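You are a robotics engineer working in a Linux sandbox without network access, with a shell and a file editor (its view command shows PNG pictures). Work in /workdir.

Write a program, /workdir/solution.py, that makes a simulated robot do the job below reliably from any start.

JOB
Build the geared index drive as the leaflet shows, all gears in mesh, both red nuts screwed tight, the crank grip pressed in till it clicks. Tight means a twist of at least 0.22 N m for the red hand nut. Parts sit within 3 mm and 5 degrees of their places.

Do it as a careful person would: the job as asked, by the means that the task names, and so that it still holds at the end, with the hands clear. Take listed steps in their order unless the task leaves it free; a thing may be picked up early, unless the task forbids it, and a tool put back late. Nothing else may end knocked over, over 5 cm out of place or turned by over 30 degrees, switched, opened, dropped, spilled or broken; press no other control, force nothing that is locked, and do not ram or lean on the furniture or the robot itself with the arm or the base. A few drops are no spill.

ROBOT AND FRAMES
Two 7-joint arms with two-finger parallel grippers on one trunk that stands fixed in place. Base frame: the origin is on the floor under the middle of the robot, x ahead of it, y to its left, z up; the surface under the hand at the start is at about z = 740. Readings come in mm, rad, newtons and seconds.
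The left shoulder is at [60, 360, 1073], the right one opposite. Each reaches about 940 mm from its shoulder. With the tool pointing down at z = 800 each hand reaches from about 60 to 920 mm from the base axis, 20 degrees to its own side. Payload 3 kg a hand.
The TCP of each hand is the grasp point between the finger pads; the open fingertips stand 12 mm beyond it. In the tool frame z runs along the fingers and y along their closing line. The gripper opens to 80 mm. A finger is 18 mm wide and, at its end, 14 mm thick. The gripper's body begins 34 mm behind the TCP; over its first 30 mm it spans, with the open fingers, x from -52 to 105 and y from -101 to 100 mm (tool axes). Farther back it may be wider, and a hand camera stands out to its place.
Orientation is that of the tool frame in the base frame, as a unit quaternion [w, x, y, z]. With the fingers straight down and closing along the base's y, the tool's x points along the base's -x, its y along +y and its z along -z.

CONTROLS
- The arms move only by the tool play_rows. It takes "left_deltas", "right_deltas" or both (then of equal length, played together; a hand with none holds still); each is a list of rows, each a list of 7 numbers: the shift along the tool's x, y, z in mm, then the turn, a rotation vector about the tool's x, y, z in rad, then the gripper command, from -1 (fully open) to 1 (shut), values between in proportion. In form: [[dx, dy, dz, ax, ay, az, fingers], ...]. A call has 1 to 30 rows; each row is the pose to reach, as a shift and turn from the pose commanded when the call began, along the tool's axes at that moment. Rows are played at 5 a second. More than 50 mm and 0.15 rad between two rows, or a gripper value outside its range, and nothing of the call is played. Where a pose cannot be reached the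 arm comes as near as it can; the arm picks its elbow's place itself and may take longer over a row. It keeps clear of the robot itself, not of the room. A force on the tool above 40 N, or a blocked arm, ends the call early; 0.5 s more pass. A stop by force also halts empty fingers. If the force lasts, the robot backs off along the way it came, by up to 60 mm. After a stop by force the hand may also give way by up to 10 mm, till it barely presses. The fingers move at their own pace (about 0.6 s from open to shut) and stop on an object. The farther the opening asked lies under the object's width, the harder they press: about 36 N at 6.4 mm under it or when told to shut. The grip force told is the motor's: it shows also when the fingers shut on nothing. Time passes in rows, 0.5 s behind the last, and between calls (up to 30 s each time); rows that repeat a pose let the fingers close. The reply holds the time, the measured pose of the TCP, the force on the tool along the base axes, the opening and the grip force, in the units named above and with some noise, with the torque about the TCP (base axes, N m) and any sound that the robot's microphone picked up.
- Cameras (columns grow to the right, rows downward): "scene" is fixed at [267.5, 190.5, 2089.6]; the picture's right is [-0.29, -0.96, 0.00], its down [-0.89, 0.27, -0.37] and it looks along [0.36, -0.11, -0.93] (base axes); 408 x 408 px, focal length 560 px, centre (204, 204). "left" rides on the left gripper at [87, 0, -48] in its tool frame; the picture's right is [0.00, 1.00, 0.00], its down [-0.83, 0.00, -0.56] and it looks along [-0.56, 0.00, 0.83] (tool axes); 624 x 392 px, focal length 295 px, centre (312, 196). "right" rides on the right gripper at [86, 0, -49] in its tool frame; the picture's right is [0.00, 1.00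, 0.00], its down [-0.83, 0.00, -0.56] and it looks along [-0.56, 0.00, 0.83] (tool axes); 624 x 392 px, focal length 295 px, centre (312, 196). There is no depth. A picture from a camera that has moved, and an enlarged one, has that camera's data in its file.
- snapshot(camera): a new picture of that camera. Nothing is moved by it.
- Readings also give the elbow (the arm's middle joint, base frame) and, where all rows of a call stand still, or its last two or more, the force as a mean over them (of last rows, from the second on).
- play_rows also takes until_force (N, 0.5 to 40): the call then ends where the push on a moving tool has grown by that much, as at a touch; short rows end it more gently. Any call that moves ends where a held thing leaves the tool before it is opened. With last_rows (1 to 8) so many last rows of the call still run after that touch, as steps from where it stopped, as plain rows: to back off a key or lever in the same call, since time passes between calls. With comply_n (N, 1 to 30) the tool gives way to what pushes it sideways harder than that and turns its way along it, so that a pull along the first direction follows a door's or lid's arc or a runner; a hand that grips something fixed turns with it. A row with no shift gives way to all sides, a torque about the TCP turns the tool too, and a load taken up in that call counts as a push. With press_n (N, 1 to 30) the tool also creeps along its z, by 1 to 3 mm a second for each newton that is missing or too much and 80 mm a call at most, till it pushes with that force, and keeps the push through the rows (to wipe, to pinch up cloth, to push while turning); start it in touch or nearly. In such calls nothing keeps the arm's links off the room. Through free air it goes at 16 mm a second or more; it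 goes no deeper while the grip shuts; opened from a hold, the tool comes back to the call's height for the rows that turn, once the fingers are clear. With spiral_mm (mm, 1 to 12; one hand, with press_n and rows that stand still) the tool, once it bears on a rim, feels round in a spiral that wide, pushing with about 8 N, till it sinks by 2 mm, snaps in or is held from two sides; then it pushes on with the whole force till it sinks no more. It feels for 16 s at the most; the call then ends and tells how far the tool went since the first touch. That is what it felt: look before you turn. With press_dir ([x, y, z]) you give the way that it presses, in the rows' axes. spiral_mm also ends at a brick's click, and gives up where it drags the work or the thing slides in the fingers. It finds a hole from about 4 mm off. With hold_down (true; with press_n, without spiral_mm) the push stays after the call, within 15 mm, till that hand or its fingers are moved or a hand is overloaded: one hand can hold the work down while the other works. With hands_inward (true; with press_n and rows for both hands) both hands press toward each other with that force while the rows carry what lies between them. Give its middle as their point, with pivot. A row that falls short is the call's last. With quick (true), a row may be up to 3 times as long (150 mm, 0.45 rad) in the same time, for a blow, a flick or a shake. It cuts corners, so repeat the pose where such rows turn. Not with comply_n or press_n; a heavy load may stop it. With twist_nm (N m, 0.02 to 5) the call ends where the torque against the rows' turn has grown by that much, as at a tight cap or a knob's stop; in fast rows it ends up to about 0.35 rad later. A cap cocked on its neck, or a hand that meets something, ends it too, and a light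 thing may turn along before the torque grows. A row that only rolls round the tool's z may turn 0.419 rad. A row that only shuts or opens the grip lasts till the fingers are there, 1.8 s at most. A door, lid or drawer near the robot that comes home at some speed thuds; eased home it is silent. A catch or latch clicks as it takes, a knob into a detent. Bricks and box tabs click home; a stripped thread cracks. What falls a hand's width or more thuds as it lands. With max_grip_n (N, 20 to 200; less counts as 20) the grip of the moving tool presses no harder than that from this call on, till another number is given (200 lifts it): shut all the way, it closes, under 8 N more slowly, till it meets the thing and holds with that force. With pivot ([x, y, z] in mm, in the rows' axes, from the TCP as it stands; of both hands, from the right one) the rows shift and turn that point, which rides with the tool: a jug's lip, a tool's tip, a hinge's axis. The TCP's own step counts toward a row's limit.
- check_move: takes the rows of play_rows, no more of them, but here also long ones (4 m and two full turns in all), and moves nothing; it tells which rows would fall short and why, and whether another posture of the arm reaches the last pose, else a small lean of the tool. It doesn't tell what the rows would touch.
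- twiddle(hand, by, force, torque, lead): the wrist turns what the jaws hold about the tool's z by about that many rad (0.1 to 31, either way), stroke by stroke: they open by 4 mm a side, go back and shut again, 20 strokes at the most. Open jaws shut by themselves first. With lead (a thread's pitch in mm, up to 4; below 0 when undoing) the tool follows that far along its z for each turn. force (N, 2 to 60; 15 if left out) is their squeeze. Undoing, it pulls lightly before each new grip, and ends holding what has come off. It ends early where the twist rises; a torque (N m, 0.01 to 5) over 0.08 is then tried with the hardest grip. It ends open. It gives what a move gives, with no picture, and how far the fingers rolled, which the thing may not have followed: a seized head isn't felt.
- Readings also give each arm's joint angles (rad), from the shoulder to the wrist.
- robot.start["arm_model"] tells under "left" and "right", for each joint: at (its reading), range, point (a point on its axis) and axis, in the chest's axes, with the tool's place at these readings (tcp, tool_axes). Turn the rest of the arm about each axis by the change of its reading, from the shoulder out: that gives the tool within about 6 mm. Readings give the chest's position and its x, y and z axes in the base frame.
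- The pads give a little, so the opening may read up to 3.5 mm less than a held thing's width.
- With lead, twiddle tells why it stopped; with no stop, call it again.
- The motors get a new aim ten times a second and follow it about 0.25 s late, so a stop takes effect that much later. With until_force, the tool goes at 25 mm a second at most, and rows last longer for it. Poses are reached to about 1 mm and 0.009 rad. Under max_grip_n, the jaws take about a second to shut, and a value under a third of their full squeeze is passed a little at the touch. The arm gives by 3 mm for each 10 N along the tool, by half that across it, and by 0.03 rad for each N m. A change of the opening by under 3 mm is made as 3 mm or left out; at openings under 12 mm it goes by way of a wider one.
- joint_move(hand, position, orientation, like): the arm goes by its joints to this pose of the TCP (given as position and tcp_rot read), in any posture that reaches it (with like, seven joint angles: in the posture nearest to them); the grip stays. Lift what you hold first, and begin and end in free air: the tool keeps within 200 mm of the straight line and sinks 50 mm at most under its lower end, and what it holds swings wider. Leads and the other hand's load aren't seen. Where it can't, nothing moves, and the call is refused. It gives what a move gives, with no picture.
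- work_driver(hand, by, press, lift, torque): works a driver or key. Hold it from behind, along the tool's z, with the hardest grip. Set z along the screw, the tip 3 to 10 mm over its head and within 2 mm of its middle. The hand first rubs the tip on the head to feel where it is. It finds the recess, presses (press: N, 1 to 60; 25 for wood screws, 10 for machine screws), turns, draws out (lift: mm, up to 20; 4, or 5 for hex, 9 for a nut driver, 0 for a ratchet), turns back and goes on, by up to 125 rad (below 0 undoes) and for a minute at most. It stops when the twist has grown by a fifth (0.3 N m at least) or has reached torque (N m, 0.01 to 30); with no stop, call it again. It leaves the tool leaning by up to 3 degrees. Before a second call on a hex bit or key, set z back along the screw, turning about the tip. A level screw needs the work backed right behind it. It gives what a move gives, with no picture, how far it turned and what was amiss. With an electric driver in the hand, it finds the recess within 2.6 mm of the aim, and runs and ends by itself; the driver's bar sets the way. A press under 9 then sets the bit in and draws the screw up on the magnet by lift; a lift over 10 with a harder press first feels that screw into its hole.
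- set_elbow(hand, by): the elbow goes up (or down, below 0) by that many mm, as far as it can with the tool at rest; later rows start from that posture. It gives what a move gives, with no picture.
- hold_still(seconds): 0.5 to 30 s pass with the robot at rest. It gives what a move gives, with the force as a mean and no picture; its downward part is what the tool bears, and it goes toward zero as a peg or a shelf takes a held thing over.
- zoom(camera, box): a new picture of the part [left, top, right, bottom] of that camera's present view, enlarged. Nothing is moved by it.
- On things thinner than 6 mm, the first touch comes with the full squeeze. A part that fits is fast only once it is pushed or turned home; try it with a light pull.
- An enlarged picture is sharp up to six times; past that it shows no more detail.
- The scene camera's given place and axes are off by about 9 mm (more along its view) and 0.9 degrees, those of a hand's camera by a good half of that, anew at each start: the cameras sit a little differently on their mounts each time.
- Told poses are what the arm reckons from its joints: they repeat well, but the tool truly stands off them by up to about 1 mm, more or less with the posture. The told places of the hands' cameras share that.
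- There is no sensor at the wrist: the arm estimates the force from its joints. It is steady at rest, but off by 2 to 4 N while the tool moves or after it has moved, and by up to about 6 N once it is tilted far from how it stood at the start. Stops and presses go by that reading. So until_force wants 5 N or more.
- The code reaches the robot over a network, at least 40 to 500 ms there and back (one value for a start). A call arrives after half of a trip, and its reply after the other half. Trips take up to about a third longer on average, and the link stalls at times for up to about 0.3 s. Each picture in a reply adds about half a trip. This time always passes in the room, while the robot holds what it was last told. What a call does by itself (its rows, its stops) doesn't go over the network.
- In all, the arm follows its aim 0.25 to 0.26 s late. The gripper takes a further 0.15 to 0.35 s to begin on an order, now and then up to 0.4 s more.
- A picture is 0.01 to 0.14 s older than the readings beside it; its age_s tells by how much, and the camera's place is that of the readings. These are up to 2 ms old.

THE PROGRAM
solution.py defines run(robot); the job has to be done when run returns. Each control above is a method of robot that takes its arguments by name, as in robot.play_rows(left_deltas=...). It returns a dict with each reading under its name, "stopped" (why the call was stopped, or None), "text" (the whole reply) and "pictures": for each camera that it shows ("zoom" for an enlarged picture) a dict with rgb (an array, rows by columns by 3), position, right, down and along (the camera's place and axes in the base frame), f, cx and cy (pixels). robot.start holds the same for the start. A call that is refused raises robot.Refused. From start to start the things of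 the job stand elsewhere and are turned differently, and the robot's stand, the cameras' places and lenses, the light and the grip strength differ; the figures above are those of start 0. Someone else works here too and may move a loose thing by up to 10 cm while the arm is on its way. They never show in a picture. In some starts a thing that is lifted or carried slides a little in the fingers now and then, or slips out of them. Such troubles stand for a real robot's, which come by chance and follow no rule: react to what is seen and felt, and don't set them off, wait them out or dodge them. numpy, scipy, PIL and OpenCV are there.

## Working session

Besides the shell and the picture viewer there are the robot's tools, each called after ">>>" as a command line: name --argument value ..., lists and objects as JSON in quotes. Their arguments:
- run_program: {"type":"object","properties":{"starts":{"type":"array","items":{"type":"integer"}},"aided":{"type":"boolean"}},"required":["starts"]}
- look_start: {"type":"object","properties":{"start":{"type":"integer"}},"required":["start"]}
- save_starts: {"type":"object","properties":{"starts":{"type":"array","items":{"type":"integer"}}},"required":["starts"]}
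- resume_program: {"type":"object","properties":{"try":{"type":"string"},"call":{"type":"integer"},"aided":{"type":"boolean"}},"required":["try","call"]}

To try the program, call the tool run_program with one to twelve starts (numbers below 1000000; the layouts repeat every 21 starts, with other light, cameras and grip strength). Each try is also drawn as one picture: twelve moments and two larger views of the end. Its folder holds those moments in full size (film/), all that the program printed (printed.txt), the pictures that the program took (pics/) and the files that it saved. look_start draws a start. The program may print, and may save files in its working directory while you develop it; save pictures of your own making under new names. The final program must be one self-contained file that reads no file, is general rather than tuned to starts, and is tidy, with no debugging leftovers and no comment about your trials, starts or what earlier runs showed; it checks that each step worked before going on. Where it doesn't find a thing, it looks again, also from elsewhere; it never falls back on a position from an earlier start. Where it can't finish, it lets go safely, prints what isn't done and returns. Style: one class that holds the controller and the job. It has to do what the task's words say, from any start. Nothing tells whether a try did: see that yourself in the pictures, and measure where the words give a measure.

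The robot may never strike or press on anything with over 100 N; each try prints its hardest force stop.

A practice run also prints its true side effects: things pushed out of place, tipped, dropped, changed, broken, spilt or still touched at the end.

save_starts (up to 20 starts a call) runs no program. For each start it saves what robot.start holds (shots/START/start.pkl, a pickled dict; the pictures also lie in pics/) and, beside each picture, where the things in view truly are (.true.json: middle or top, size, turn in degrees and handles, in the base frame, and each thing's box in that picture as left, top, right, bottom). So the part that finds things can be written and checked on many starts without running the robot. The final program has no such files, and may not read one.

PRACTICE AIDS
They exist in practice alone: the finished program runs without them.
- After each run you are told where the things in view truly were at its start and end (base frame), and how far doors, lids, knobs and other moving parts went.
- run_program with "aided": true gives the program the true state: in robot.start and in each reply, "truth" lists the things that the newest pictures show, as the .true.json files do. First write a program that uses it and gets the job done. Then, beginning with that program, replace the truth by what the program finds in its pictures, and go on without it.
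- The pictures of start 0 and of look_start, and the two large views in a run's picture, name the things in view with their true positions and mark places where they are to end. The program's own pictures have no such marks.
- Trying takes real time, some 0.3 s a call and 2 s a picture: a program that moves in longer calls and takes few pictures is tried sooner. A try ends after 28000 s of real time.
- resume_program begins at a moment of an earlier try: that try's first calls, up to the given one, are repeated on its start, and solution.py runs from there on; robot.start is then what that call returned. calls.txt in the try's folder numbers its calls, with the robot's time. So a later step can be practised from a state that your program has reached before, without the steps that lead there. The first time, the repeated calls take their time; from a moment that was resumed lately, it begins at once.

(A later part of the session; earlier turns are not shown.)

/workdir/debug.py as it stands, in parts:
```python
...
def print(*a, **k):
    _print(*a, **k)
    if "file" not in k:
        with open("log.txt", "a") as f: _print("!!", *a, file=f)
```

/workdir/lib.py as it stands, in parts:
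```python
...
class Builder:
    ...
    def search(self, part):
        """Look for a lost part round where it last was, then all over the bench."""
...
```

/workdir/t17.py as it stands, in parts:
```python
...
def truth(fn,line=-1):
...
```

View /workdir/runs/029_start130/film.png

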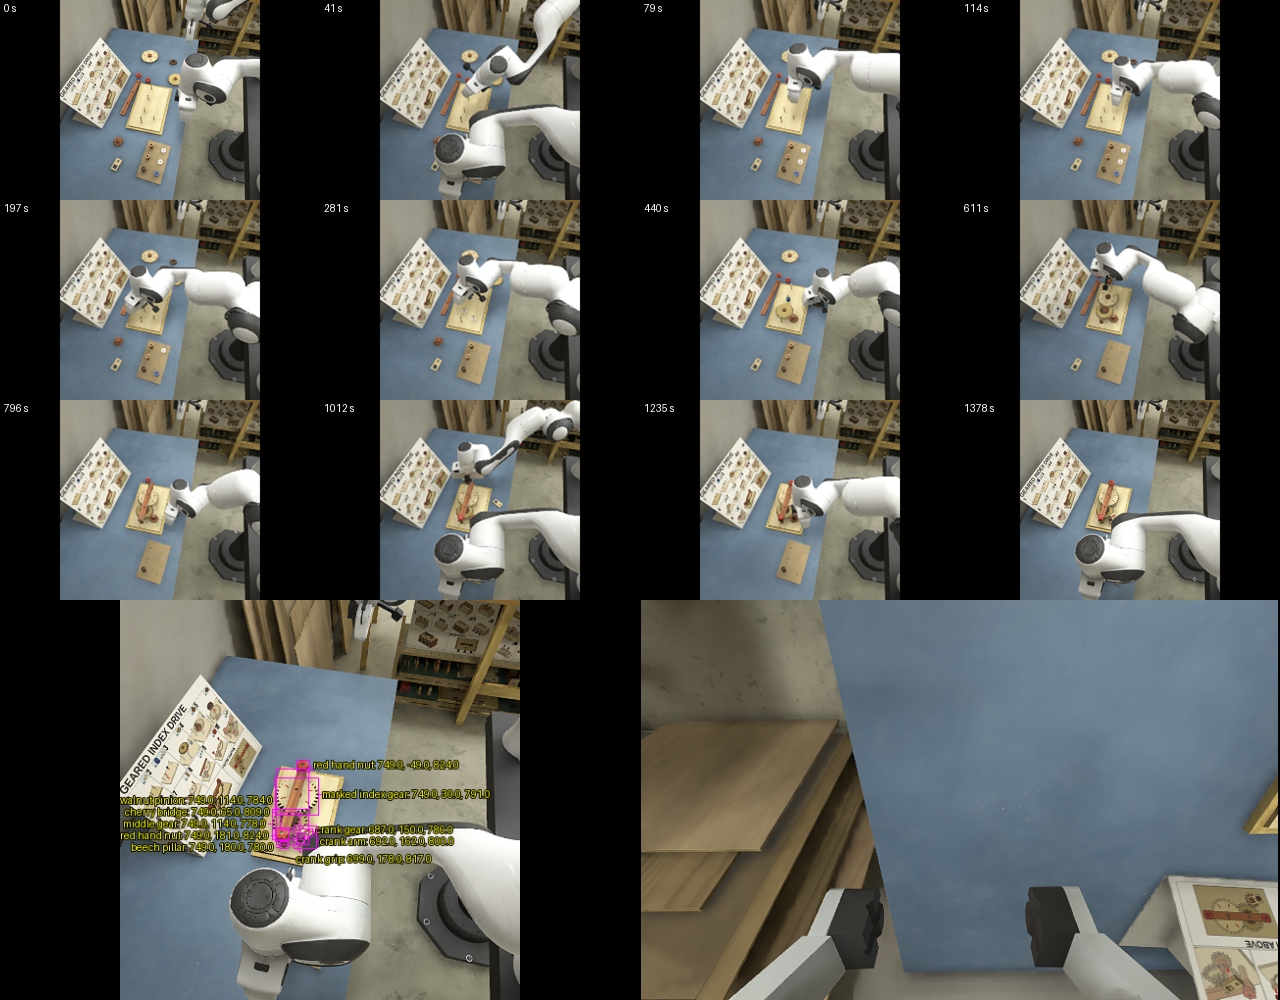

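```bash
cd /workdir && python - <<'E'
import re
for run in ('029_start130','029_start134'):
  last=None
  for l in open(f'runs/{run}/truth.txt'):
    n=l.split()[0]
    m={k:re.search(k+r' (\[[^\]]*\]) y(-?\d+)',l) for k in ('middle gear','crank gear','index gear','drive base')}
    s=' | '.join(f"{k} {v.group(1)} {v.group(2)}" for k,v in m.items() if v)
    if s!=last and int(n)>250: print(run,n,s)
    last=s
E
sed -n '/^437 /,/^452 /p' runs/029_start130/trace.txt | cut -c1-220
```

```text
029_start130 267 middle gear [751.0, 115.0, 778.0] -90 | crank gear [689.0, 151.0, 786.0] -75 | index gear [793.0, 13.0, 890.0] -25 | drive base [731.0, 70.0, 785.0] -90
029_start130 271 middle gear [751.0, 115.0, 778.0] -90 | crank gear [689.0, 151.0, 786.0] -75 | index gear [750.0, 31.0, 862.0] -25 | drive base [731.0, 70.0, 785.0] -90
029_start130 281 middle gear [751.0, 115.0, 778.0] -71 | crank gear [688.0, 151.0, 786.0] -110 | index gear [751.0, 31.0, 791.0] -31 | drive base [731.0, 70.0, 785.0] -90
029_start130 452 middle gear [750.0, 116.0, 778.0] -71 | crank gear [687.0, 151.0, 786.0] -111 | index gear [750.0, 32.0, 791.0] -30 | drive base [730.0, 71.0, 785.0] -90
029_start130 489 middle gear [749.0, 114.0, 778.0] -71 | crank gear [687.0, 150.0, 786.0] -111 | index gear [749.0, 30.0, 791.0] -30 | drive base [729.0, 69.0, 785.0] -90
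029_start130 580 middle gear [749.0, 114.0, 778.0] -71 | crank gear [687.0, 150.0, 786.0] -113 | index gear [749.0, 30.0, 791.0] -30 | drive base [729.0, 69.0, 785.0] -90
029_start134 281 middle gear [749.0, 115.0, 778.0] 90 | crank gear [687.0, 151.0, 786.0] -76 | index gear [810.0, -310.0, 752.0] -86
029_start134 294 middle gear [749.0, 115.0, 778.0] 90 | crank gear [687.0, 151.0, 786.0] -76 | index gear [789.0, -113.0, 763.0] -77 | drive base [730.0, 70.0, 785.0] -90
029_start134 313 middle gear [749.0, 115.0, 778.0] 90 | crank gear [687.0, 151.0, 786.0] -76 | index gear [747.0, 79.0, 891.0] -31 | drive base [730.0, 70.0, 785.0] -90
029_start134 317 middle gear [749.0, 115.0, 778.0] 90 | crank gear [687.0, 151.0, 786.0] -76 | index gear [749.0, 32.0, 863.0] -31 | drive base [730.0, 70.0, 785.0] -90
029_start134 328 middle gear [749.0, 115.0, 778.0] 90 | crank gear [687.0, 152.0, 786.0] -76 | index gear [750.0, 32.0, 791.0] -36 | drive base [729.0, 70.0, 785.0] -90
029_start134 357 middle gear [749.0, 115.0, 778.0] 90 | crank gear [687.0, 151.0, 786.0] -76 | index gear [749.0, 31.0, 791.0] -36 | drive base [729.0, 70.0, 785.0] -90
029_start134 547 middle gear [749.0, 114.0, 778.0] 90 | crank gear [687.0, 151.0, 786.0] -76 | index gear [749.0, 31.0, 791.0] -36 | drive base [729.0, 70.0, 785.0] -90
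029_start134 566 middle gear [749.0, 114.0, 778.0] 90 | crank gear [687.0, 151.0, 786.0] -76 | index gear [749.0, 31.0, 791.0] -36
029_start134 576 middle gear [749.0, 114.0, 778.0] 90 | crank gear [687.0, 151.0, 786.0] -76 | index gear [749.0, 31.0, 791.0] -36 | drive base [729.0, 70.0, 785.0] -90
029_start134 599 middle gear [749.0, 114.0, 778.0] 90 | crank gear [687.0, 150.0, 786.0] -76 | index gear [749.0, 30.0, 791.0] -36 | drive base [729.0, 69.0, 785.0] -90
029_start134 689 middle gear [749.0, 114.0, 778.0] 92 | crank gear [687.0, 150.0, 786.0] -84 | index gear [749.0, 30.0, 791.0] -36 | drive base [729.0, 69.0, 785.0] -90
437 play_rows left 822.5 [749.9, 181.1, 843.0] F [0.0, -0.2, 2.0] M [0.04, 0.1, -0.25] w 30.4 21.3 q [0.12, 0.785, 0.166, 1.513, -0.164, 0.852, -0.187] (7, [0.03, -0.04, 6.0, 0.0, 0.0, 0.0, 1.0]) {'until_force': 7} 
438 play_rows left 824.3 [749.6, 181.2, 838.6] F [-0.5, 0.0, 1.6] M [0.03, 0.04, -0.27] w 30.4 21.3 q [0.12, 0.792, 0.166, 1.511, -0.164, 0.846, -0.188] (5, [0.05, -0.09, 12.4, 0.0, 0.0, 0.0, 1.0]) {'until_force': 9} sto
439 play_rows left 825.6 [749.6, 181.3, 838.5] F [-0.9, 0.0, 1.6] M [0.03, 0.01, -0.26] w 40.6 0.1 q [0.12, 0.792, 0.166, 1.511, -0.164, 0.846, -0.188] (1, [0.0, 0.0, 0.0, 0.0, 0.0, 0.0, -0.01]) {} 
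440 play_rows left 827.2 [749.7, 181.6, 873.9] F [0.6, -0.7, 0.1] M [0.14, 0.14, -0.14] w 40.6 0.1 q [0.115, 0.733, 0.173, 1.517, -0.154, 0.899, -0.194] (4, [-0.1, 0.17, -35.0, 0.0, -0.0, 0.0, -0.01]) {} 
441 play_rows left 829.4 [749.6, 180.6, 872.7] F [-0.2, -0.3, 0.4] M [0.11, 0.09, -0.12] w 46.5 0.0 q [0.117, 0.737, 0.171, 1.513, -0.154, 0.899, -0.183] (5, [-0.59, -0.39, 0.94, 0.0, 0.0, -0.01, -0.15]) {} 
442 play_rows left 831.0 [750.1, 180.5, 855.5] F [-0.3, -1.4, 0.7] M [0.25, 0.05, 0.05] w 46.5 0.0 q [0.12, 0.764, 0.168, 1.511, -0.157, 0.873, -0.182] (4, [-0.13, 0.44, 16.74, 0.0, -0.0, 0.0, -0.15]) {'until_force': 9} 
443 play_rows left 832.2 [749.9, 180.5, 846.3] F [-1.2, -0.9, 0.2] M [0.21, -0.05, 0.07] w 46.5 0.0 q [0.122, 0.78, 0.166, 1.51, -0.159, 0.86, -0.182] (2, [0.33, 0.31, 9.54, 0.0, -0.0, 0.0, -0.15]) {'until_force': 9} 
444 play_rows left 833.4 [749.9, 181.2, 838.4] F [-0.8, -1.3, -0.2] M [0.23, 0.0, 0.02] w 46.5 0.0 q [0.122, 0.794, 0.162, 1.51, -0.161, 0.846, -0.18] (2, [0.16, 0.42, 8.34, 0.0, 0.0, 0.0, -0.15]) {'until_force': 9} 
445 twiddle left 899.1 [749.0, 180.8, 835.7] F [-0.1, -0.4, 1.1] M [0.15, 0.21, -0.14] w 47.6 0.1 q [-0.272, 0.942, 0.686, 1.477, -0.672, 0.967, -3.43]  {'hand': 'left', 'by': 31, 'force': 15, 'torque': 0.35, 'lead': 1.2
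446 twiddle left 960.4 [749.4, 181.3, 834.6] F [0.0, -0.5, 1.0] M [0.07, 0.12, -0.11] w 47.2 0.1 q [-0.267, 0.949, 0.684, 1.461, -0.654, 0.983, -3.451]  {'hand': 'left', 'by': 31, 'force': 15, 'torque': 0.35, 'lead': 1.2
447 play_rows left 961.6 [749.9, 181.3, 831.0] F [-0.7, -0.1, 1.8] M [0.01, 0.11, -0.15] w 47.2 0.1 q [-0.264, 0.956, 0.681, 1.457, -0.656, 0.977, -3.451] (2, [0.02, -0.06, 3.58, 0.0, 0.0, 0.0, -0.15]) {'until_force': 7}
448 twiddle left 986.5 [749.4, 181.6, 830.6] F [1.9, -2.1, 1.7] M [0.33, 0.19, -0.16] w 47.6 0.2 q [-0.145, 0.892, 0.511, 1.468, -0.487, 0.932, -2.498]  {'hand': 'left', 'by': 31, 'force': 15, 'torque': 0.35, 'lead': 1.2
449 play_rows left 987.5 [749.4, 181.6, 830.5] F [1.8, -2.0, 1.6] M [0.32, 0.18, -0.17] w 47.6 0.0 q [-0.145, 0.892, 0.511, 1.468, -0.487, 0.932, -2.498] (1, [0.0, 0.0, 0.0, 0.0, 0.0, 0.0, -0.2]) {} 
450 play_rows left 989.1 [749.0, 182.1, 865.4] F [0.0, -0.3, 0.0] M [0.11, 0.12, -0.18] w 47.6 0.0 q [-0.161, 0.834, 0.534, 1.475, -0.464, 0.981, -2.508] (4, [-0.7, -0.05, -34.99, -0.0, 0.0, 0.0, -0.2]) {} 
451 hold_still right 990.5 [651.4, -470.0, 1003.5] F [-0.9, -2.0, 2.2] M [0.31, -0.35, 0.2] w 40.6 0.1 q [-0.044, 0.23, -0.148, 1.95, 0.037, 0.969, -0.211]  {'seconds': 0.6} 
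453 play_rows left 996.5 [667.0, 421.6, 985.7] F [1.0, -1.1, 0.1] M [0.31, 0.19, -0.21] w 47.6 0.1 q [-0.243, 0.274, 0.15, 1.939, -0.045, 0.93, -0.574] (22, [-51.39, -248.92, -118.89, -0.03, 0.0, -2.5, -0.2]) {} 
454 play_rows left 998.5 [650.8, 469.9, 1003.2] F [0.0, -2.1, 0.7] M [0.38, 0.05, -0.2] w 47.6 0.1 q [-0.248, 0.227, 0.068, 1.953, -0.016, 0.963, -0.176] (6, [37.91, 34.19, -17.34, -0.0, 0.0, -0.5, -0.2]) {} 
455 play_rows right 1003.5 [791.8, -118.8, 788.6] F [0.8, -2.2, 1.5] M [0.48, 0.04, 0.09] w 47.6 0.1 q [0.185, 1.108, 0.218, 1.075, -0.236, 0.979, -1.377] (18, [-142.39, 351.65, 213.05, 0.0, -0.01, -1.79, -0.18]) {} 
456 hold_still right 1004.9 [791.7, -119.0, 788.7] F [0.9, -2.3, 1.8] M [0.48, 0.07, 0.08] w 47.6 0.0 q [0.185, 1.108, 0.218, 1.075, -0.236, 0.979, -1.377]  {'seconds': 0.6} 
458 play_rows right 1006.4 [790.6, -117.3, 781.4] F [-0.8, -0.6, 2.6] M [0.27, -0.24, 0.11] w 47.6 0.2 q [0.187, 1.119, 0.216, 1.073, -0.237, 0.969, -1.374] (1, [-0.78, 0.84, 7.47, -0.0, 0.0, 0.01, -0.18]) {} 
459 play_rows right 1008.0 [790.4, -118.9, 766.6] F [1.4, -1.1, 1.9] M [0.25, -0.07, 0.35] w 47.6 0.2 q [0.188, 1.148, 0.215, 1.059, -0.239, 0.953, -1.375] (4, [1.1, 0.16, 15.18, 0.0, 0.0, -0.0, -0.18]) {'until_force': 9
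460 play_rows right 1009.3 [791.1, -118.7, 759.2] F [2.0, -1.2, 1.5] M [0.33, 0.03, 0.35] w 47.6 0.1 q [0.19, 1.168, 0.213, 1.044, -0.239, 0.949, -1.377] (2, [-0.42, -0.41, 7.38, 0.0, 0.0, -0.0, -0.18]) {'until_force': 9
461 play_rows right 1010.5 [791.2, -118.6, 755.3] F [0.6, -0.7, 1.5] M [0.25, -0.01, 0.47] w 47.6 0.1 q [0.192, 1.176, 0.211, 1.035, -0.241, 0.948, -1.377] (2, [-0.0, 0.01, 2.98, 0.0, 0.0, -0.0, -0.18]) {'until_force': 6
462 play_rows right 1012.4 [791.1, -118.5, 755.5] F [0.0, -0.3, 2.0] M [0.26, 0.02, 0.36] w 30.4 21.2 q [0.194, 1.18, 0.211, 1.026, -0.237, 0.958, -1.374] (1, [0.0, 0.0, 0.0, 0.0, 0.0, 0.0, 1.0]) {} 
463 play_rows right 1014.0 [790.6, -118.5, 777.4] F [0.8, -2.0, 1.6] M [0.41, -0.11, 0.21] w 30.4 20.8 q [0.188, 1.133, 0.216, 1.058, -0.236, 0.977, -1.372] (4, [0.03, 0.03, -22.0, 0.0, 0.0, 0.0, 1.0]) {} 
464 play_rows right 1019.6 [749.1, -48.9, 865.1] F [1.3, -2.5, 0.7] M [0.54, 0.09, 0.13] w 30.4 20.6 q [0.403, 0.901, 0.031, 1.225, -0.033, 1.018, -0.086] (17, [-76.58, 26.41, -87.59, 0.0, -0.0, 1.27, 1.0]) {} 
465 hold_still right 1021.0 [749.1, -48.9, 865.1] F [1.0, -1.9, 0.7] M [0.49, 0.08, 0.2] w 30.4 20.9 q [0.405, 0.901, 0.03, 1.225, -0.031, 1.018, -0.079]  {'seconds': 0.6} 
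468 play_rows right 1024.0 [748.9, -47.7, 863.0] F [0.2, -2.4, 2.1] M [0.6, -0.1, 0.19] w 30.4 21.1 q [0.4, 0.904, 0.035, 1.225, -0.028, 1.012, -0.089] (5, [-0.59, 1.31, 2.33, -0.0, -0.0, -0.0, 1.0]) {} 
469 hold_still right 1025.4 [748.9, -47.5, 863.1] F [0.2, -2.2, 1.9] M [0.57, -0.11, 0.18] w 30.4 21.0 q [0.401, 0.904, 0.037, 1.225, -0.028, 1.014, -0.089]  {'seconds': 0.6} 
471 play_rows right 1026.8 [748.8, -47.6, 857.9] F [0.7, -2.1, 2.0] M [0.47, 0.05, 0.4] w 30.4 20.6 q [0.407, 0.906, 0.03, 1.237, -0.035, 0.993, -0.084] (1, [-0.33, -0.15, 5.03, 0.01, -0.01, -0.0, 1.0]) {} 
472 play_rows right 1027.8 [749.8, -47.3, 853.3] F [0.6, -2.0, 2.4] M [0.43, -0.04, 0.2] w 30.4 20.4 q [0.405, 0.918, 0.03, 1.229, -0.035, 0.99, -0.084] (1, [-0.45, 0.07, 4.83, 0.0, 0.0, 0.0, 1.0]) {} 
473 play_rows right 1028.8 [748.8, -47.7, 850.7] F [0.2, -2.2, 3.1] M [0.5, -0.04, 0.27] w 30.4 21.1 q [0.407, 0.918, 0.03, 1.236, -0.035, 0.983, -0.082] (1, [0.53, 0.25, 2.72, 0.0, 0.0, 0.0, 1.0]) {} 
474 play_rows right 1029.8 [749.9, -46.9, 848.3] F [-1.4, -2.7, 1.0] M [0.38, -0.3, 0.23] w 30.4 21.4 q [0.407, 0.927, 0.03, 1.225, -0.037, 0.984, -0.082] (1, [-0.55, 0.12, 2.13, 0.0, 0.0, 0.0, 1.0]) {} 
475 play_rows right 1032.0 [749.4, -47.0, 842.4] F [0.9, -2.2, 1.5] M [0.3, -0.3, 0.3] w 30.4 21.0 q [0.407, 0.934, 0.03, 1.229, -0.037, 0.974, -0.082] (7, [0.03, 0.04, 6.0, 0.0, 0.0, 0.0, 1.0]) {'until_force': 7} 
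476 play_rows right 1033.8 [749.5, -47.2, 838.1] F [0.9, -1.4, 0.9] M [0.29, -0.19, 0.33] w 30.4 21.0 q [0.405, 0.942, 0.031, 1.225, -0.037, 0.97, -0.084] (5, [0.06, 0.07, 12.33, 0.0, 0.0, 0.0, 1.0]) {'until_force': 9} s
477 play_rows right 1035.2 [749.3, -46.4, 838.0] F [0.3, -1.8, 1.2] M [0.35, -0.35, 0.2] w 40.6 0.0 q [0.407, 0.942, 0.031, 1.223, -0.037, 0.97, -0.082] (1, [0.0, 0.0, 0.0, 0.0, 0.0, 0.0, -0.01]) {} 
478 play_rows right 1036.8 [749.5, -46.9, 873.0] F [0.8, -1.2, 0.5] M [0.26, 0.01, -0.01] w 40.6 0.1 q [0.405, 0.888, 0.033, 1.229, -0.035, 1.021, -0.082] (4, [-0.1, -0.17, -35.0, 0.0, 0.0, 0.0, -0.01]) {} 
479 play_rows right 1039.0 [748.8, -46.9, 873.8] F [0.8, -2.1, 1.1] M [0.45, -0.05, 0.05] w 46.5 0.0 q [0.405, 0.885, 0.031, 1.232, -0.035, 1.019, -0.075] (5, [0.57, 0.11, -0.52, -0.01, 0.0, 0.01, -0.15]) {} 
480 play_rows right 1040.6 [749.0, -46.8, 856.3] F [1.5, -0.7, 2.4] M [0.16, -0.06, 0.37] w 46.5 0.0 q [0.405, 0.911, 0.031, 1.23, -0.035, 0.995, -0.073] (4, [0.05, -0.14, 17.29, 0.0, 0.0, 0.0, -0.15]) {'until_force': 9}
481 play_rows right 1041.8 [749.0, -47.0, 846.7] F [-0.1, -1.8, 2.6] M [0.3, -0.08, 0.35] w 46.5 0.0 q [0.405, 0.927, 0.031, 1.229, -0.037, 0.981, -0.073] (2, [0.22, -0.18, 9.79, 0.0, -0.0, -0.0, -0.15]) {'until_force': 
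482 play_rows right 1043.0 [748.9, -46.8, 838.2] F [-0.4, -2.4, 0.6] M [0.39, -0.28, 0.25] w 46.5 0.0 q [0.405, 0.941, 0.031, 1.227, -0.037, 0.969, -0.073] (2, [0.12, -0.01, 8.19, 0.0, 0.0, 0.0, -0.15]) {'until_force': 9
483 twiddle right 1108.0 [749.9, -47.1, 835.6] F [0.3, -0.9, 0.7] M [0.33, -0.06, 0.02] w 47.6 0.0 q [0.597, 0.97, -0.253, 1.208, 0.248, 0.995, 1.887]  {'hand': 'right', 'by': 31, 'force': 15, 'torque': 0.35, 'lead': 1.2
484 twiddle right 1170.6 [748.6, -48.9, 832.7] F [-0.4, -1.4, 1.6] M [0.2, -0.28, 0.13] w 47.6 0.1 q [0.588, 0.967, -0.243, 1.222, 0.241, 0.981, 1.89]  {'hand': 'right', 'by': 31, 'force': 15, 'torque': 0.35, 'lead': 1.2
485 twiddle right 1205.2 [749.1, -49.5, 831.9] F [0.0, -1.9, 3.2] M [0.18, -0.07, 0.03] w 47.6 0.0 q [0.276, 0.97, 0.218, 1.211, -0.211, 0.99, -0.588]  {'hand': 'right', 'by': 31, 'force': 15, 'torque': 0.35, 'lead': 1.2
486 play_rows right 1206.3 [749.1, -49.4, 831.9] F [0.1, -1.8, 3.1] M [0.19, -0.05, 0.04] w 47.6 0.0 q [0.276, 0.97, 0.218, 1.211, -0.211, 0.99, -0.588] (1, [0.0, 0.0, 0.0, 0.0, 0.0, 0.0, -0.2]) {} 
487 play_rows right 1207.8 [749.2, -49.4, 866.4] F [1.1, -0.8, 0.4] M [0.35, 0.07, 0.08] w 47.6 0.0 q [0.271, 0.915, 0.225, 1.218, -0.204, 1.038, -0.592] (4, [0.1, 0.23, -35.0, 0.0, 0.0, -0.0, -0.2]) {} 
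488 hold_still right 1209.3 [749.2, -49.2, 866.4] F [1.0, -0.7, 0.6] M [0.34, 0.05, 0.07] w 47.6 0.0 q [0.272, 0.915, 0.225, 1.216, -0.204, 1.038, -0.592]  {'seconds': 0.6} 
490 play_rows right 1213.7 [648.8, -470.1, 1004.3] F [0.0, -1.0, 2.4] M [0.19, -0.04, 0.0] w 47.6 0.0 q [-0.134, 0.218, -0.052, 1.963, 0.012, 0.96, -0.188] (15, [421.39, -98.1, -135.88, 0.0, -0.01, 1.11, -0.2]) {} 
491 play_rows left 1218.3 [575.0, 8.9, 781.5] F [-0.1, -0.4, 1.2] M [0.2, 0.12, -0.08] w 64.4 0.0 q [0.511, 0.672, 0.086, 1.908, -0.094, 0.567, 1.703] (16, [73.75, -460.15, 223.11, -0.0, -0.0, -1.05, -0.62]) {} 
492 hold_still right 1219.9 [648.8, -469.9, 1004.1] F [0.8, -2.3, 1.3] M [0.42, -0.03, 0.07] w 47.6 0.1 q [-0.134, 0.218, -0.052, 1.963, 0.012, 0.96, -0.188]  {'seconds': 0.6} 
494 play_rows left 1221.4 [573.6, 9.9, 774.2] F [0.4, -0.5, 1.3] M [0.15, 0.16, -0.07] w 64.4 0.0 q [0.52, 0.684, 0.077, 1.913, -0.101, 0.545, 1.712] (1, [0.16, 0.59, 7.56, 0.0, -0.0, -0.0, -0.62]) {} 
495 play_rows left 1222.8 [575.1, 9.2, 764.1] F [0.3, -1.2, 3.1] M [0.21, 0.18, -0.08] w 64.4 0.0 q [0.522, 0.71, 0.075, 1.899, -0.101, 0.532, 1.712] (3, [0.1, -0.91, 10.16, -0.0, 0.0, -0.0, -0.62]) {'until_force': 9} 
496 play_rows left 1224.0 [574.4, 9.0, 756.4] F [-0.7, -0.4, 2.6] M [0.16, 0.07, -0.07] w 64.4 0.1 q [0.525, 0.726, 0.072, 1.894, -0.103, 0.522, 1.712] (2, [0.24, 0.73, 7.05, -0.0, 0.0, 0.0, -0.62]) {'until_force': 9} 
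497 play_rows left 1225.2 [574.7, 9.2, 754.5] F [-0.4, -1.0, 2.3] M [0.22, 0.09, -0.05] w 64.4 0.0 q [0.525, 0.731, 0.072, 1.892, -0.103, 0.518, 1.714] (2, [0.01, 0.01, 2.36, 0.0, 0.0, 0.0, -0.62]) {'until_force': 6} 
498 play_rows left 1226.5 [574.7, 9.2, 754.6] F [-0.3, -1.0, 2.3] M [0.22, 0.11, -0.05] w 57.4 21.2 q [0.525, 0.731, 0.072, 1.892, -0.103, 0.518, 1.714] (1, [0.0, 0.0, 0.0, 0.0, 0.0, 0.0, 1.0]) {} 
499 play_rows left 1228.1 [574.6, 9.4, 775.9] F [0.0, -1.0, 1.3] M [0.15, 0.18, -0.21] w 57.4 20.6 q [0.522, 0.682, 0.075, 1.909, -0.096, 0.55, 1.709] (4, [-0.05, -0.08, -22.0, 0.0, 0.0, 0.0, 1.0]) {} 
500 play_rows left 1234.8 [642.4, 143.6, 840.6] F [-1.6, -0.2, 0.1] M [0.19, -0.2, -0.15] w 57.4 21.5 q [0.129, 0.555, 0.234, 1.944, -0.197, 0.656, 0.852] (22, [-150.58, 7.97, -63.66, 0.0, 0.0, 0.68, 1.0]) {} 
501 play_rows left 1236.6 [673.1, 203.2, 841.4] F [0.2, -1.0, 1.5] M [0.17, 0.1, -0.06] w 57.4 21.0 q [0.03, 0.581, 0.23, 1.894, -0.197, 0.684, 0.648] (5, [-50.27, 44.26, -0.79, -0.0, 0.0, 0.11, 1.0]) {} 
502 hold_still right 1237.9 [648.8, -469.9, 1004.1] F [-0.1, -1.1, 0.6] M [0.28, -0.22, 0.13] w 47.6 0.0 q [-0.134, 0.218, -0.052, 1.963, 0.012, 0.96, -0.188]  {'seconds': 0.6} 
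504 play_rows left 1241.7 [673.6, 203.1, 890.6] F [0.5, -1.3, -0.5] M [0.15, 0.05, -0.08] w 57.4 20.8 q [0.017, 0.49, 0.25, 1.894, -0.166, 0.771, 0.627] (7, [-0.18, -0.12, -49.19, 0.0, 0.0, 0.0, 1.0]) {} 
505 play_rows left 1248.0 [572.8, 10.7, 777.0] F [0.5, 0.0, 1.1] M [0.1, 0.25, -0.18] w 57.4 21.5 q [0.223, 0.723, 0.374, 1.904, -0.442, 0.593, 0.356] (21, [147.52, -158.83, 113.21, 0.0, 0.0, 0.8, 1.0]) {} 
506 hold_still right 1249.3 [648.7, -470.0, 1004.1] F [-0.5, -1.9, 0.3] M [0.28, -0.3, 0.24] w 47.6 0.1 q [-0.134, 0.218, -0.052, 1.963, 0.012, 0.96, -0.188]  {'seconds': 0.6} 
508 play_rows left 1251.1 [574.0, 11.4, 765.0] F [0.0, -0.2, 1.1] M [0.19, 0.18, -0.08] w 57.4 20.6 q [0.227, 0.752, 0.367, 1.887, -0.443, 0.586, 0.351] (2, [-0.96, 1.18, 12.13, 0.0, 0.0, -0.0, 1.0]) {} 
509 play_rows left 1253.1 [574.5, 11.9, 754.4] F [-0.4, 0.3, 3.6] M [0.13, 0.06, -0.02] w 57.4 21.0 q [0.236, 0.775, 0.354, 1.878, -0.452, 0.571, 0.356] (6, [-0.3, 0.12, 11.03, -0.0, -0.0, -0.0, 1.0]) {'until_force': 7} 
510 play_rows left 1254.3 [574.6, 11.8, 753.5] F [0.7, -0.4, 1.7] M [0.11, 0.12, -0.05] w 67.5 0.0 q [0.237, 0.777, 0.353, 1.876, -0.454, 0.569, 0.358] (1, [0.0, 0.0, 0.0, 0.0, 0.0, 0.0, -0.68]) {} 
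511 play_rows left 1255.9 [574.6, 11.8, 788.5] F [-1.4, -1.3, -0.1] M [0.27, -0.02, -0.16] w 67.5 0.1 q [0.213, 0.7, 0.386, 1.906, -0.419, 0.616, 0.337] (4, [0.08, -0.24, -35.0, 0.0, 0.0, 0.0, -0.68]) {} 
512 hold_still right 1257.3 [648.8, -469.9, 1004.2] F [-0.4, -2.1, 0.5] M [0.31, -0.31, 0.25] w 47.6 0.0 q [-0.134, 0.218, -0.052, 1.963, 0.012, 0.96, -0.188]  {'seconds': 0.6} 
514 play_rows left 1260.9 [656.1, 144.3, 903.5] F [0.5, -1.8, 1.0] M [0.13, 0.12, -0.08] w 79.4 0.1 q [0.079, 0.475, 0.29, 1.885, -0.188, 0.806, 0.771] (11, [-3.94, 154.81, -115.96, -0.01, -0.0, -0.83, -1.0]) {} 
515 hold_still right 1262.2 [648.8, -469.9, 1004.1] F [0.0, -1.1, 1.2] M [0.17, -0.11, 0.19] w 47.6 0.1 q [-0.134, 0.218, -0.052, 1.963, 0.012, 0.96, -0.188]  {'seconds': 0.6} 
518 play_rows left 1267.5 [574.3, 10.8, 783.3] F [-0.6, -0.8, 1.0] M [0.08, -0.01, -0.12] w 71.4 0.0 q [0.202, 0.716, 0.396, 1.901, -0.443, 0.613, 0.354] (11, [117.87, -102.89, 119.93, 0.01, 0.0, 0.83, -0.8]) {} 
519 hold_still right 1269.0 [648.8, -469.9, 1004.1] F [0.7, -1.7, 0.3] M [0.32, 0.04, 0.24] w 47.6 0.0 q [-0.134, 0.218, -0.052, 1.963, 0.012, 0.96, -0.188]  {'seconds': 0.6} 
521 play_rows left 1270.7 [574.4, 11.7, 774.6] F [-1.0, -1.8, 0.9] M [0.17, 0.0, -0.05] w 71.4 0.0 q [0.215, 0.733, 0.382, 1.894, -0.456, 0.604, 0.36] (1, [0.82, 0.85, 9.29, -0.01, -0.0, 0.01, -0.8]) {} 
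522 play_rows left 1272.1 [573.8, 11.5, 763.5] F [0.1, -0.3, 2.3] M [0.15, 0.11, -0.09] w 71.4 0.0 q [0.223, 0.756, 0.37, 1.885, -0.466, 0.588, 0.367] (3, [0.34, -0.21, 10.3, -0.0, -0.0, -0.0, -0.8]) {'until_force': 9} 
523 play_rows left 1273.4 [573.8, 12.0, 757.7] F [0.1, 0.0, 3.1] M [0.1, 0.11, -0.14] w 71.4 0.0 q [0.229, 0.768, 0.363, 1.881, -0.469, 0.579, 0.368] (2, [-0.08, 0.27, 6.2, -0.0, 0.0, 0.0, -0.8]) {'until_force': 9} 
524 play_rows left 1274.8 [574.0, 11.8, 755.2] F [1.3, 0.9, 2.1] M [-0.01, 0.25, -0.17] w 71.4 0.1 q [0.23, 0.775, 0.361, 1.878, -0.471, 0.576, 0.37] (3, [-0.01, -0.0, 3.4, -0.0, -0.0, 0.0, -0.8]) {'until_force': 6} 
525 play_rows left 1276.8 [573.9, 11.8, 755.2] F [1.0, 1.0, 2.0] M [-0.01, 0.22, -0.17] w 57.7 21.3 q [0.23, 0.775, 0.361, 1.878, -0.471, 0.576, 0.37] (1, [0.0, 0.0, 0.0, 0.0, 0.0, 0.0, 1.0]) {} 
526 play_rows left 1278.4 [574.1, 12.2, 776.5] F [2.1, -0.8, -1.2] M [0.18, 0.32, -0.07] w 57.7 21.2 q [0.215, 0.728, 0.38, 1.897, -0.45, 0.606, 0.356] (4, [0.04, -0.01, -22.0, 0.0, -0.0, 0.0, 1.0]) {} 
527 play_rows left 1285.0 [666.1, 143.3, 840.9] F [-0.4, -1.1, 1.2] M [0.18, 0.04, -0.1] w 57.7 21.3 q [-0.005, 0.635, 0.375, 1.838, -0.335, 0.733, 0.157] (22, [-12.92, 159.81, -64.22, -0.0, -0.0, -0.13, 1.0]) {} 
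528 play_rows left 1286.8 [703.9, 198.8, 841.2] F [0.8, 0.4, 1.5] M [0.03, 0.24, -0.14] w 57.7 20.7 q [-0.091, 0.684, 0.372, 1.749, -0.332, 0.766, 0.07] (5, [-13.93, 65.9, -0.61, 0.0, -0.0, -0.02, 1.0]) {} 
529 hold_still right 1288.2 [648.8, -469.9, 1004.1] F [-0.8, -1.1, 1.7] M [0.26, -0.23, 0.24] w 47.6 0.1 q [-0.134, 0.218, -0.052, 1.963, 0.012, 0.96, -0.188]  {'seconds': 0.6} 
531 play_rows left 1290.8 [690.7, 161.7, 838.5] F [-0.2, -0.1, 1.4] M [0.16, 0.16, -0.08] w 57.7 20.7 q [-0.028, 0.684, 0.368, 1.758, -0.34, 0.764, 0.147] (6, [-0.77, -39.28, 2.86, -0.0, 0.0, -0.0, 1.0]) {} 
532 hold_still right 1292.2 [648.8, -469.9, 1004.1] F [-1.1, -1.3, 2.2] M [0.21, -0.29, 0.19] w 47.6 0.0 q [-0.134, 0.218, -0.052, 1.963, 0.012, 0.96, -0.188]  {'seconds': 0.6} 
534 play_rows left 1293.7 [689.3, 162.5, 834.0] F [0.8, -1.4, 2.4] M [0.32, 0.2, -0.06] w 57.7 21.1 q [-0.031, 0.693, 0.37, 1.756, -0.339, 0.766, 0.134] (1, [1.18, 0.2, 4.88, 0.0, 0.01, 0.0, 1.0]) {} 
535 play_rows left 1294.7 [689.5, 162.4, 828.5] F [-0.5, -1.9, 3.1] M [0.39, 0.08, 0.0] w 57.7 20.9 q [-0.028, 0.702, 0.367, 1.754, -0.342, 0.757, 0.136] (1, [-0.55, -0.0, 5.28, -0.0, -0.0, -0.0, 1.0]) {} 
536 play_rows left 1295.8 [690.1, 161.8, 826.0] F [-1.4, -1.0, 2.9] M [0.36, 0.0, -0.05] w 57.7 21.0 q [-0.024, 0.709, 0.365, 1.749, -0.344, 0.756, 0.138] (1, [-0.3, 0.01, 2.28, -0.0, -0.0, -0.0, 1.0]) {} 
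537 play_rows left 1296.7 [690.1, 163.0, 824.5] F [-0.6, -1.3, 2.8] M [0.35, 0.07, -0.03] w 57.7 20.6 q [-0.026, 0.71, 0.363, 1.751, -0.344, 0.752, 0.136] (1, [0.48, 0.35, 1.79, -0.0, -0.0, 0.0, 1.0]) {} 
538 play_rows left 1299.0 [690.3, 162.6, 819.9] F [1.0, -1.9, 4.6] M [0.23, 0.11, -0.03] w 57.7 20.6 q [-0.024, 0.719, 0.36, 1.751, -0.347, 0.742, 0.138] (7, [-0.05, 0.01, 6.0, -0.0, 0.0, -0.0, 1.0]) {'until_force': 7} 
539 play_rows left 1300.8 [690.5, 162.5, 808.9] F [0.3, 0.1, 4.8] M [0.02, 0.19, -0.11] w 57.7 21.1 q [-0.016, 0.742, 0.351, 1.742, -0.354, 0.73, 0.141] (5, [-0.08, 0.04, 11.18, -0.0, 0.0, 0.0, 1.0]) {'until_force': 9} 
540 play_rows left 1302.2 [689.9, 162.4, 807.7] F [1.1, 0.1, 1.2] M [0.04, 0.24, -0.11] w 67.5 0.1 q [-0.01, 0.744, 0.346, 1.74, -0.36, 0.733, 0.148] (1, [0.0, 0.0, 0.0, 0.0, 0.0, 0.0, -0.69]) {} 
541 play_rows left 1303.8 [689.5, 162.9, 841.7] F [0.4, -1.0, 1.0] M [0.27, 0.09, -0.08] w 67.5 0.2 q [-0.024, 0.677, 0.367, 1.754, -0.332, 0.784, 0.133] (4, [0.47, 0.2, -35.0, -0.0, -0.0, -0.0, -0.69]) {} 
542 hold_still right 1305.2 [648.8, -469.9, 1004.1] F [-0.7, -0.9, 1.4] M [0.11, -0.24, 0.21] w 47.6 0.0 q [-0.134, 0.218, -0.052, 1.963, 0.012, 0.96, -0.188]  {'seconds': 0.6} 
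544 play_rows left 1309.4 [670.4, 423.3, 819.1] F [-0.3, 0.4, 0.8] M [0.06, 0.13, -0.06] w 34.6 0.1 q [-0.361, 0.588, 0.26, 1.96, -0.237, 0.625, 0.052] (10, [112.27, 235.65, 24.62, 0.01, -0.01, -0.38, 0.12]) {} 
545 hold_still right 1310.7 [648.2, -470.1, 1003.8] F [-0.2, -1.2, 1.4] M [0.25, -0.09, 0.12] w 47.6 0.1 q [-0.134, 0.216, -0.052, 1.965, 0.012, 0.958, -0.188]  {'seconds': 0.6} 
547 play_rows left 1312.2 [671.3, 422.8, 812.9] F [0.2, -0.2, 1.5] M [0.06, 0.21, -0.12] w 34.6 0.1 q [-0.349, 0.6, 0.248, 1.962, -0.253, 0.604, 0.068] (1, [-0.46, -0.05, 7.22, -0.01, -0.0, 0.0, 0.12]) {} 
548 play_rows left 1313.8 [671.1, 423.3, 795.6] F [-1.4, -0.3, 1.8] M [0.15, 0.03, -0.06] w 34.6 0.0 q [-0.339, 0.635, 0.234, 1.953, -0.264, 0.578, 0.075] (4, [0.05, 0.24, 16.62, -0.0, 0.0, -0.0, 0.12]) {'until_force': 9
549 play_rows left 1314.9 [671.9, 423.3, 789.6] F [-1.0, 0.6, 1.4] M [0.0, 0.1, -0.13] w 34.6 0.0 q [-0.335, 0.651, 0.23, 1.946, -0.267, 0.569, 0.077] (2, [-0.22, -0.22, 6.32, 0.0, -0.0, 0.0, 0.12]) {'until_force': 9} 
550 play_rows left 1316.3 [671.6, 423.3, 785.9] F [-0.2, 0.5, 1.2] M [0.06, 0.14, -0.08] w 34.6 0.1 q [-0.333, 0.658, 0.227, 1.944, -0.269, 0.562, 0.079] (3, [0.01, -0.01, 3.32, 0.0, 0.0, 0.0, 0.12]) {'until_force': 6} 
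551 play_rows left 1317.7 [671.5, 423.3, 785.8] F [-0.4, 0.4, 0.9] M [0.07, 0.13, -0.08] w 19.9 20.7 q [-0.333, 0.658, 0.227, 1.944, -0.269, 0.562, 0.079] (1, [0.0, 0.0, 0.0, 0.0, 0.0, 0.0, 1.0]) {} 
552 play_rows left 1319.3 [671.6, 423.5, 807.8] F [1.3, -0.5, 0.1] M [0.23, 0.29, -0.22] w 19.9 21.5 q [-0.344, 0.611, 0.241, 1.958, -0.253, 0.597, 0.068] (4, [-0.09, 0.09, -22.0, 0.0, 0.0, 0.0, 1.0]) {} 
553 play_rows left 1325.7 [685.7, 282.9, 816.2] F [-1.1, -0.1, 0.4] M [0.12, 0.13, -0.13] w 19.9 21.0 q [-0.18, 0.642, 0.312, 1.888, -0.311, 0.66, 0.017] (22, [-13.97, -140.48, -8.48, 0.0, 0.0, 0.31, 1.0]) {} 
554 play_rows left 1328.1 [697.3, 178.3, 862.8] F [-0.1, 0.7, 0.7] M [0.04, 0.11, -0.05] w 19.9 20.5 q [-0.07, 0.641, 0.387, 1.763, -0.323, 0.792, 0.099] (8, [-42.06, -96.38, -46.27, -0.0, -0.01, 0.07, 1.0]) {} 
555 hold_still right 1329.5 [648.3, -469.9, 1003.9] F [0.6, -1.5, 1.7] M [0.4, -0.05, 0.41] w 47.6 0.0 q [-0.134, 0.216, -0.052, 1.965, 0.012, 0.958, -0.188]  {'seconds': 0.6} 
557 play_rows left 1331.9 [696.7, 177.9, 859.5] F [-0.7, 0.1, 2.8] M [0.09, 0.03, -0.03] w 19.9 21.4 q [-0.063, 0.648, 0.382, 1.759, -0.332, 0.794, 0.099] (5, [0.32, -0.44, 3.79, -0.0, 0.0, 0.01, 1.0]) {} 
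558 hold_still right 1333.3 [648.3, -470.0, 1003.9] F [0.7, -1.5, 1.8] M [0.4, -0.04, 0.41] w 47.6 0.0 q [-0.134, 0.216, -0.052, 1.965, 0.012, 0.958, -0.188]  {'seconds': 0.6} 
560 play_rows left 1334.8 [696.8, 177.9, 853.8] F [0.5, 0.7, 1.6] M [0.03, 0.12, -0.08] w 19.9 21.0 q [-0.059, 0.658, 0.377, 1.758, -0.335, 0.785, 0.101] (1, [-0.11, -0.05, 5.39, -0.0, 0.0, -0.0, 1.0]) {} 
561 play_rows left 1335.9 [697.1, 177.7, 848.7] F [-0.2, 0.6, 1.5] M [0.03, 0.01, -0.04] w 19.9 20.7 q [-0.056, 0.667, 0.374, 1.758, -0.339, 0.778, 0.103] (1, [0.13, 0.15, 4.99, -0.0, 0.0, -0.0, 1.0]) {} 
562 play_rows left 1336.9 [696.7, 179.0, 846.4] F [0.0, -0.8, 2.1] M [0.12, 0.0, -0.01] w 19.9 20.8 q [-0.058, 0.67, 0.372, 1.759, -0.34, 0.773, 0.103] (1, [0.48, 0.25, 2.39, 0.0, 0.0, -0.0, 1.0]) {} 
563 play_rows left 1337.8 [696.8, 177.7, 843.8] F [-0.3, -0.9, 1.1] M [0.11, 0.05, -0.02] w 19.9 21.4 q [-0.054, 0.675, 0.37, 1.758, -0.342, 0.77, 0.105] (1, [-0.38, -0.81, 2.08, -0.0, 0.0, -0.0, 1.0]) {} 
564 play_rows left 1340.0 [696.9, 178.1, 837.9] F [0.2, -0.6, 1.8] M [0.13, 0.05, 0.03] w 19.9 21.5 q [-0.051, 0.686, 0.365, 1.756, -0.346, 0.761, 0.108] (7, [0.01, -0.05, 6.0, 0.0, 0.0, -0.0, 1.0]) {'until_force': 7} 
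565 play_rows left 1341.4 [696.7, 178.0, 831.5] F [0.7, -0.9, 4.0] M [0.17, 0.1, 0.03] w 19.9 20.8 q [-0.047, 0.696, 0.361, 1.754, -0.349, 0.75, 0.11] (3, [0.01, -0.04, 7.09, -0.0, 0.0, 0.0, 1.0]) {'until_force': 9} 
566 play_rows left 1344.8 [698.5, 177.8, 829.6] F [-0.1, 1.8, 13.1] M [0.03, 0.28, -0.02] w 19.9 21.0 q [-0.045, 0.705, 0.358, 1.745, -0.346, 0.749, 0.108] (13, [-0.0, -0.0, 0.0, 0.0, 0.0, 0.0, 1.0]) {'press_n': 13, 'pre
567 play_rows left 1348.2 [699.0, 178.0, 828.1] F [1.2, 2.2, 15.9] M [0.0, 0.32, -0.07] w 19.9 21.2 q [-0.042, 0.709, 0.354, 1.744, -0.342, 0.745, 0.108] (13, [-0.0, -0.0, 0.0, 0.0, 0.0, 0.0, 1.0]) {'press_n': 16, 'press
568 play_rows left 1349.5 [698.3, 177.6, 828.7] F [3.4, 0.6, 7.9] M [0.06, 0.2, 0.02] w 19.9 21.2 q [-0.04, 0.705, 0.353, 1.747, -0.342, 0.745, 0.112] (3, [-0.03, 0.01, -4.8, 0.0, 0.0, 0.0, 1.0]) {} 
569 play_rows left 1350.8 [696.1, 177.8, 829.5] F [5.7, -0.6, 6.1] M [0.03, 0.12, 0.05] w 19.9 21.0 q [-0.04, 0.7, 0.353, 1.754, -0.346, 0.745, 0.108] (2, [1.63, -0.21, -2.12, -0.0, 0.01, 0.01, 1.0]) {} 
570 play_rows left 1353.1 [696.4, 177.7, 830.2] F [1.5, 0.2, 0.6] M [0.12, 0.27, -0.14] w 30.1 0.1 q [-0.04, 0.698, 0.353, 1.754, -0.344, 0.747, 0.108] (1, [0.0, 0.0, 0.0, 0.0, 0.0, 0.0, 0.25]) {} 
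571 play_rows left 1354.7 [694.3, 177.6, 860.5] F [-0.8, 1.1, 0.4] M [-0.01, 0.08, -0.15] w 30.1 0.0 q [-0.052, 0.641, 0.372, 1.761, -0.318, 0.805, 0.089] (4, [-0.03, 0.22, -35.0, 0.0, -0.0, 0.0, 0.25]) {} 
572 play_rows left 1358.9 [683.1, 143.1, 874.0] F [-1.2, -0.4, -0.8] M [0.17, -0.06, 0.0] w 0.0 16.6 q [0.258, 0.578, 0.084, 1.777, -0.072, 0.789, 1.562] (17, [-2.0, -35.88, -13.27, 0.01, -0.0, -1.57, 1.0]) {} 
573 play_rows left 1360.7 [682.6, 143.7, 827.7] F [0.1, 0.5, 2.4] M [0.02, 0.07, -0.09] w 0.0 16.3 q [0.262, 0.66, 0.077, 1.777, -0.068, 0.705, 1.566] (5, [0.05, 0.49, 46.49, 0.0, 0.01, -0.0, 1.0]) {} 
574 play_rows left 1362.9 [683.3, 143.2, 818.0] F [-2.3, -0.2, 9.2] M [0.19, -0.16, 0.0] w 0.0 16.2 q [0.269, 0.681, 0.072, 1.77, -0.073, 0.691, 1.567] (7, [0.13, -0.11, 12.19, -0.0, -0.0, 0.01, 1.0]) {'until_force': 8} 
575 play_rows left 1364.4 [683.6, 143.5, 817.9] F [-2.1, -2.9, 8.1] M [0.13, -0.1, 0.01] w 0.0 16.7 q [0.265, 0.679, 0.073, 1.77, -0.072, 0.689, 1.562] (3, [-2.0, -0.0, 0.0, 0.0, 0.0, 0.0, 1.0]) {} 
576 play_rows left 1367.0 [683.8, 145.7, 821.1] F [-1.6, -1.6, 1.4] M [0.18, -0.17, -0.02] w 0.0 16.8 q [0.264, 0.674, 0.072, 1.772, -0.072, 0.698, 1.56] (9, [-0.0, -0.02, -6.0, -0.0, 0.0, 0.0, 1.0]) {} 
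577 play_rows left 1368.6 [683.9, 145.5, 870.8] F [-0.2, -0.3, 0.3] M [0.14, 0.03, -0.14] w 0.0 16.4 q [0.236, 0.583, 0.105, 1.78, -0.084, 0.782, 1.569] (4, [-0.08, -0.06, -50.0, 0.0, 0.0, -0.0, 1.0]) {} 
578 play_rows left 1372.8 [710.7, 171.7, 933.5] F [-1.4, -0.5, 3.6] M [0.14, -0.15, -0.21] w 79.4 0.0 q [0.105, 0.908, 0.333, 1.03, -0.267, 1.684, 0.021] (17, [-34.93, -14.85, -62.48, -0.34, 0.34, 1.54, -1.0]) {} 
579 hold_still right 1374.2 [648.2, -470.1, 1003.9] F [0.3, -2.3, 1.3] M [0.43, -0.12, 0.21] w 47.6 0.1 q [-0.134, 0.216, -0.052, 1.965, 0.012, 0.958, -0.188]  {'seconds': 0.6} 
582 play_rows left 1378.4 [650.1, 470.8, 1002.0] F [-0.7, 0.0, 1.1] M [0.12, 0.04, -0.06] w 79.4 0.0 q [-0.417, 0.23, 0.244, 1.963, -0.066, 0.953, -0.141] (12, [181.19, 253.88, 9.0, 0.09, -0.43, -0.38, -1.0]) {} 
```

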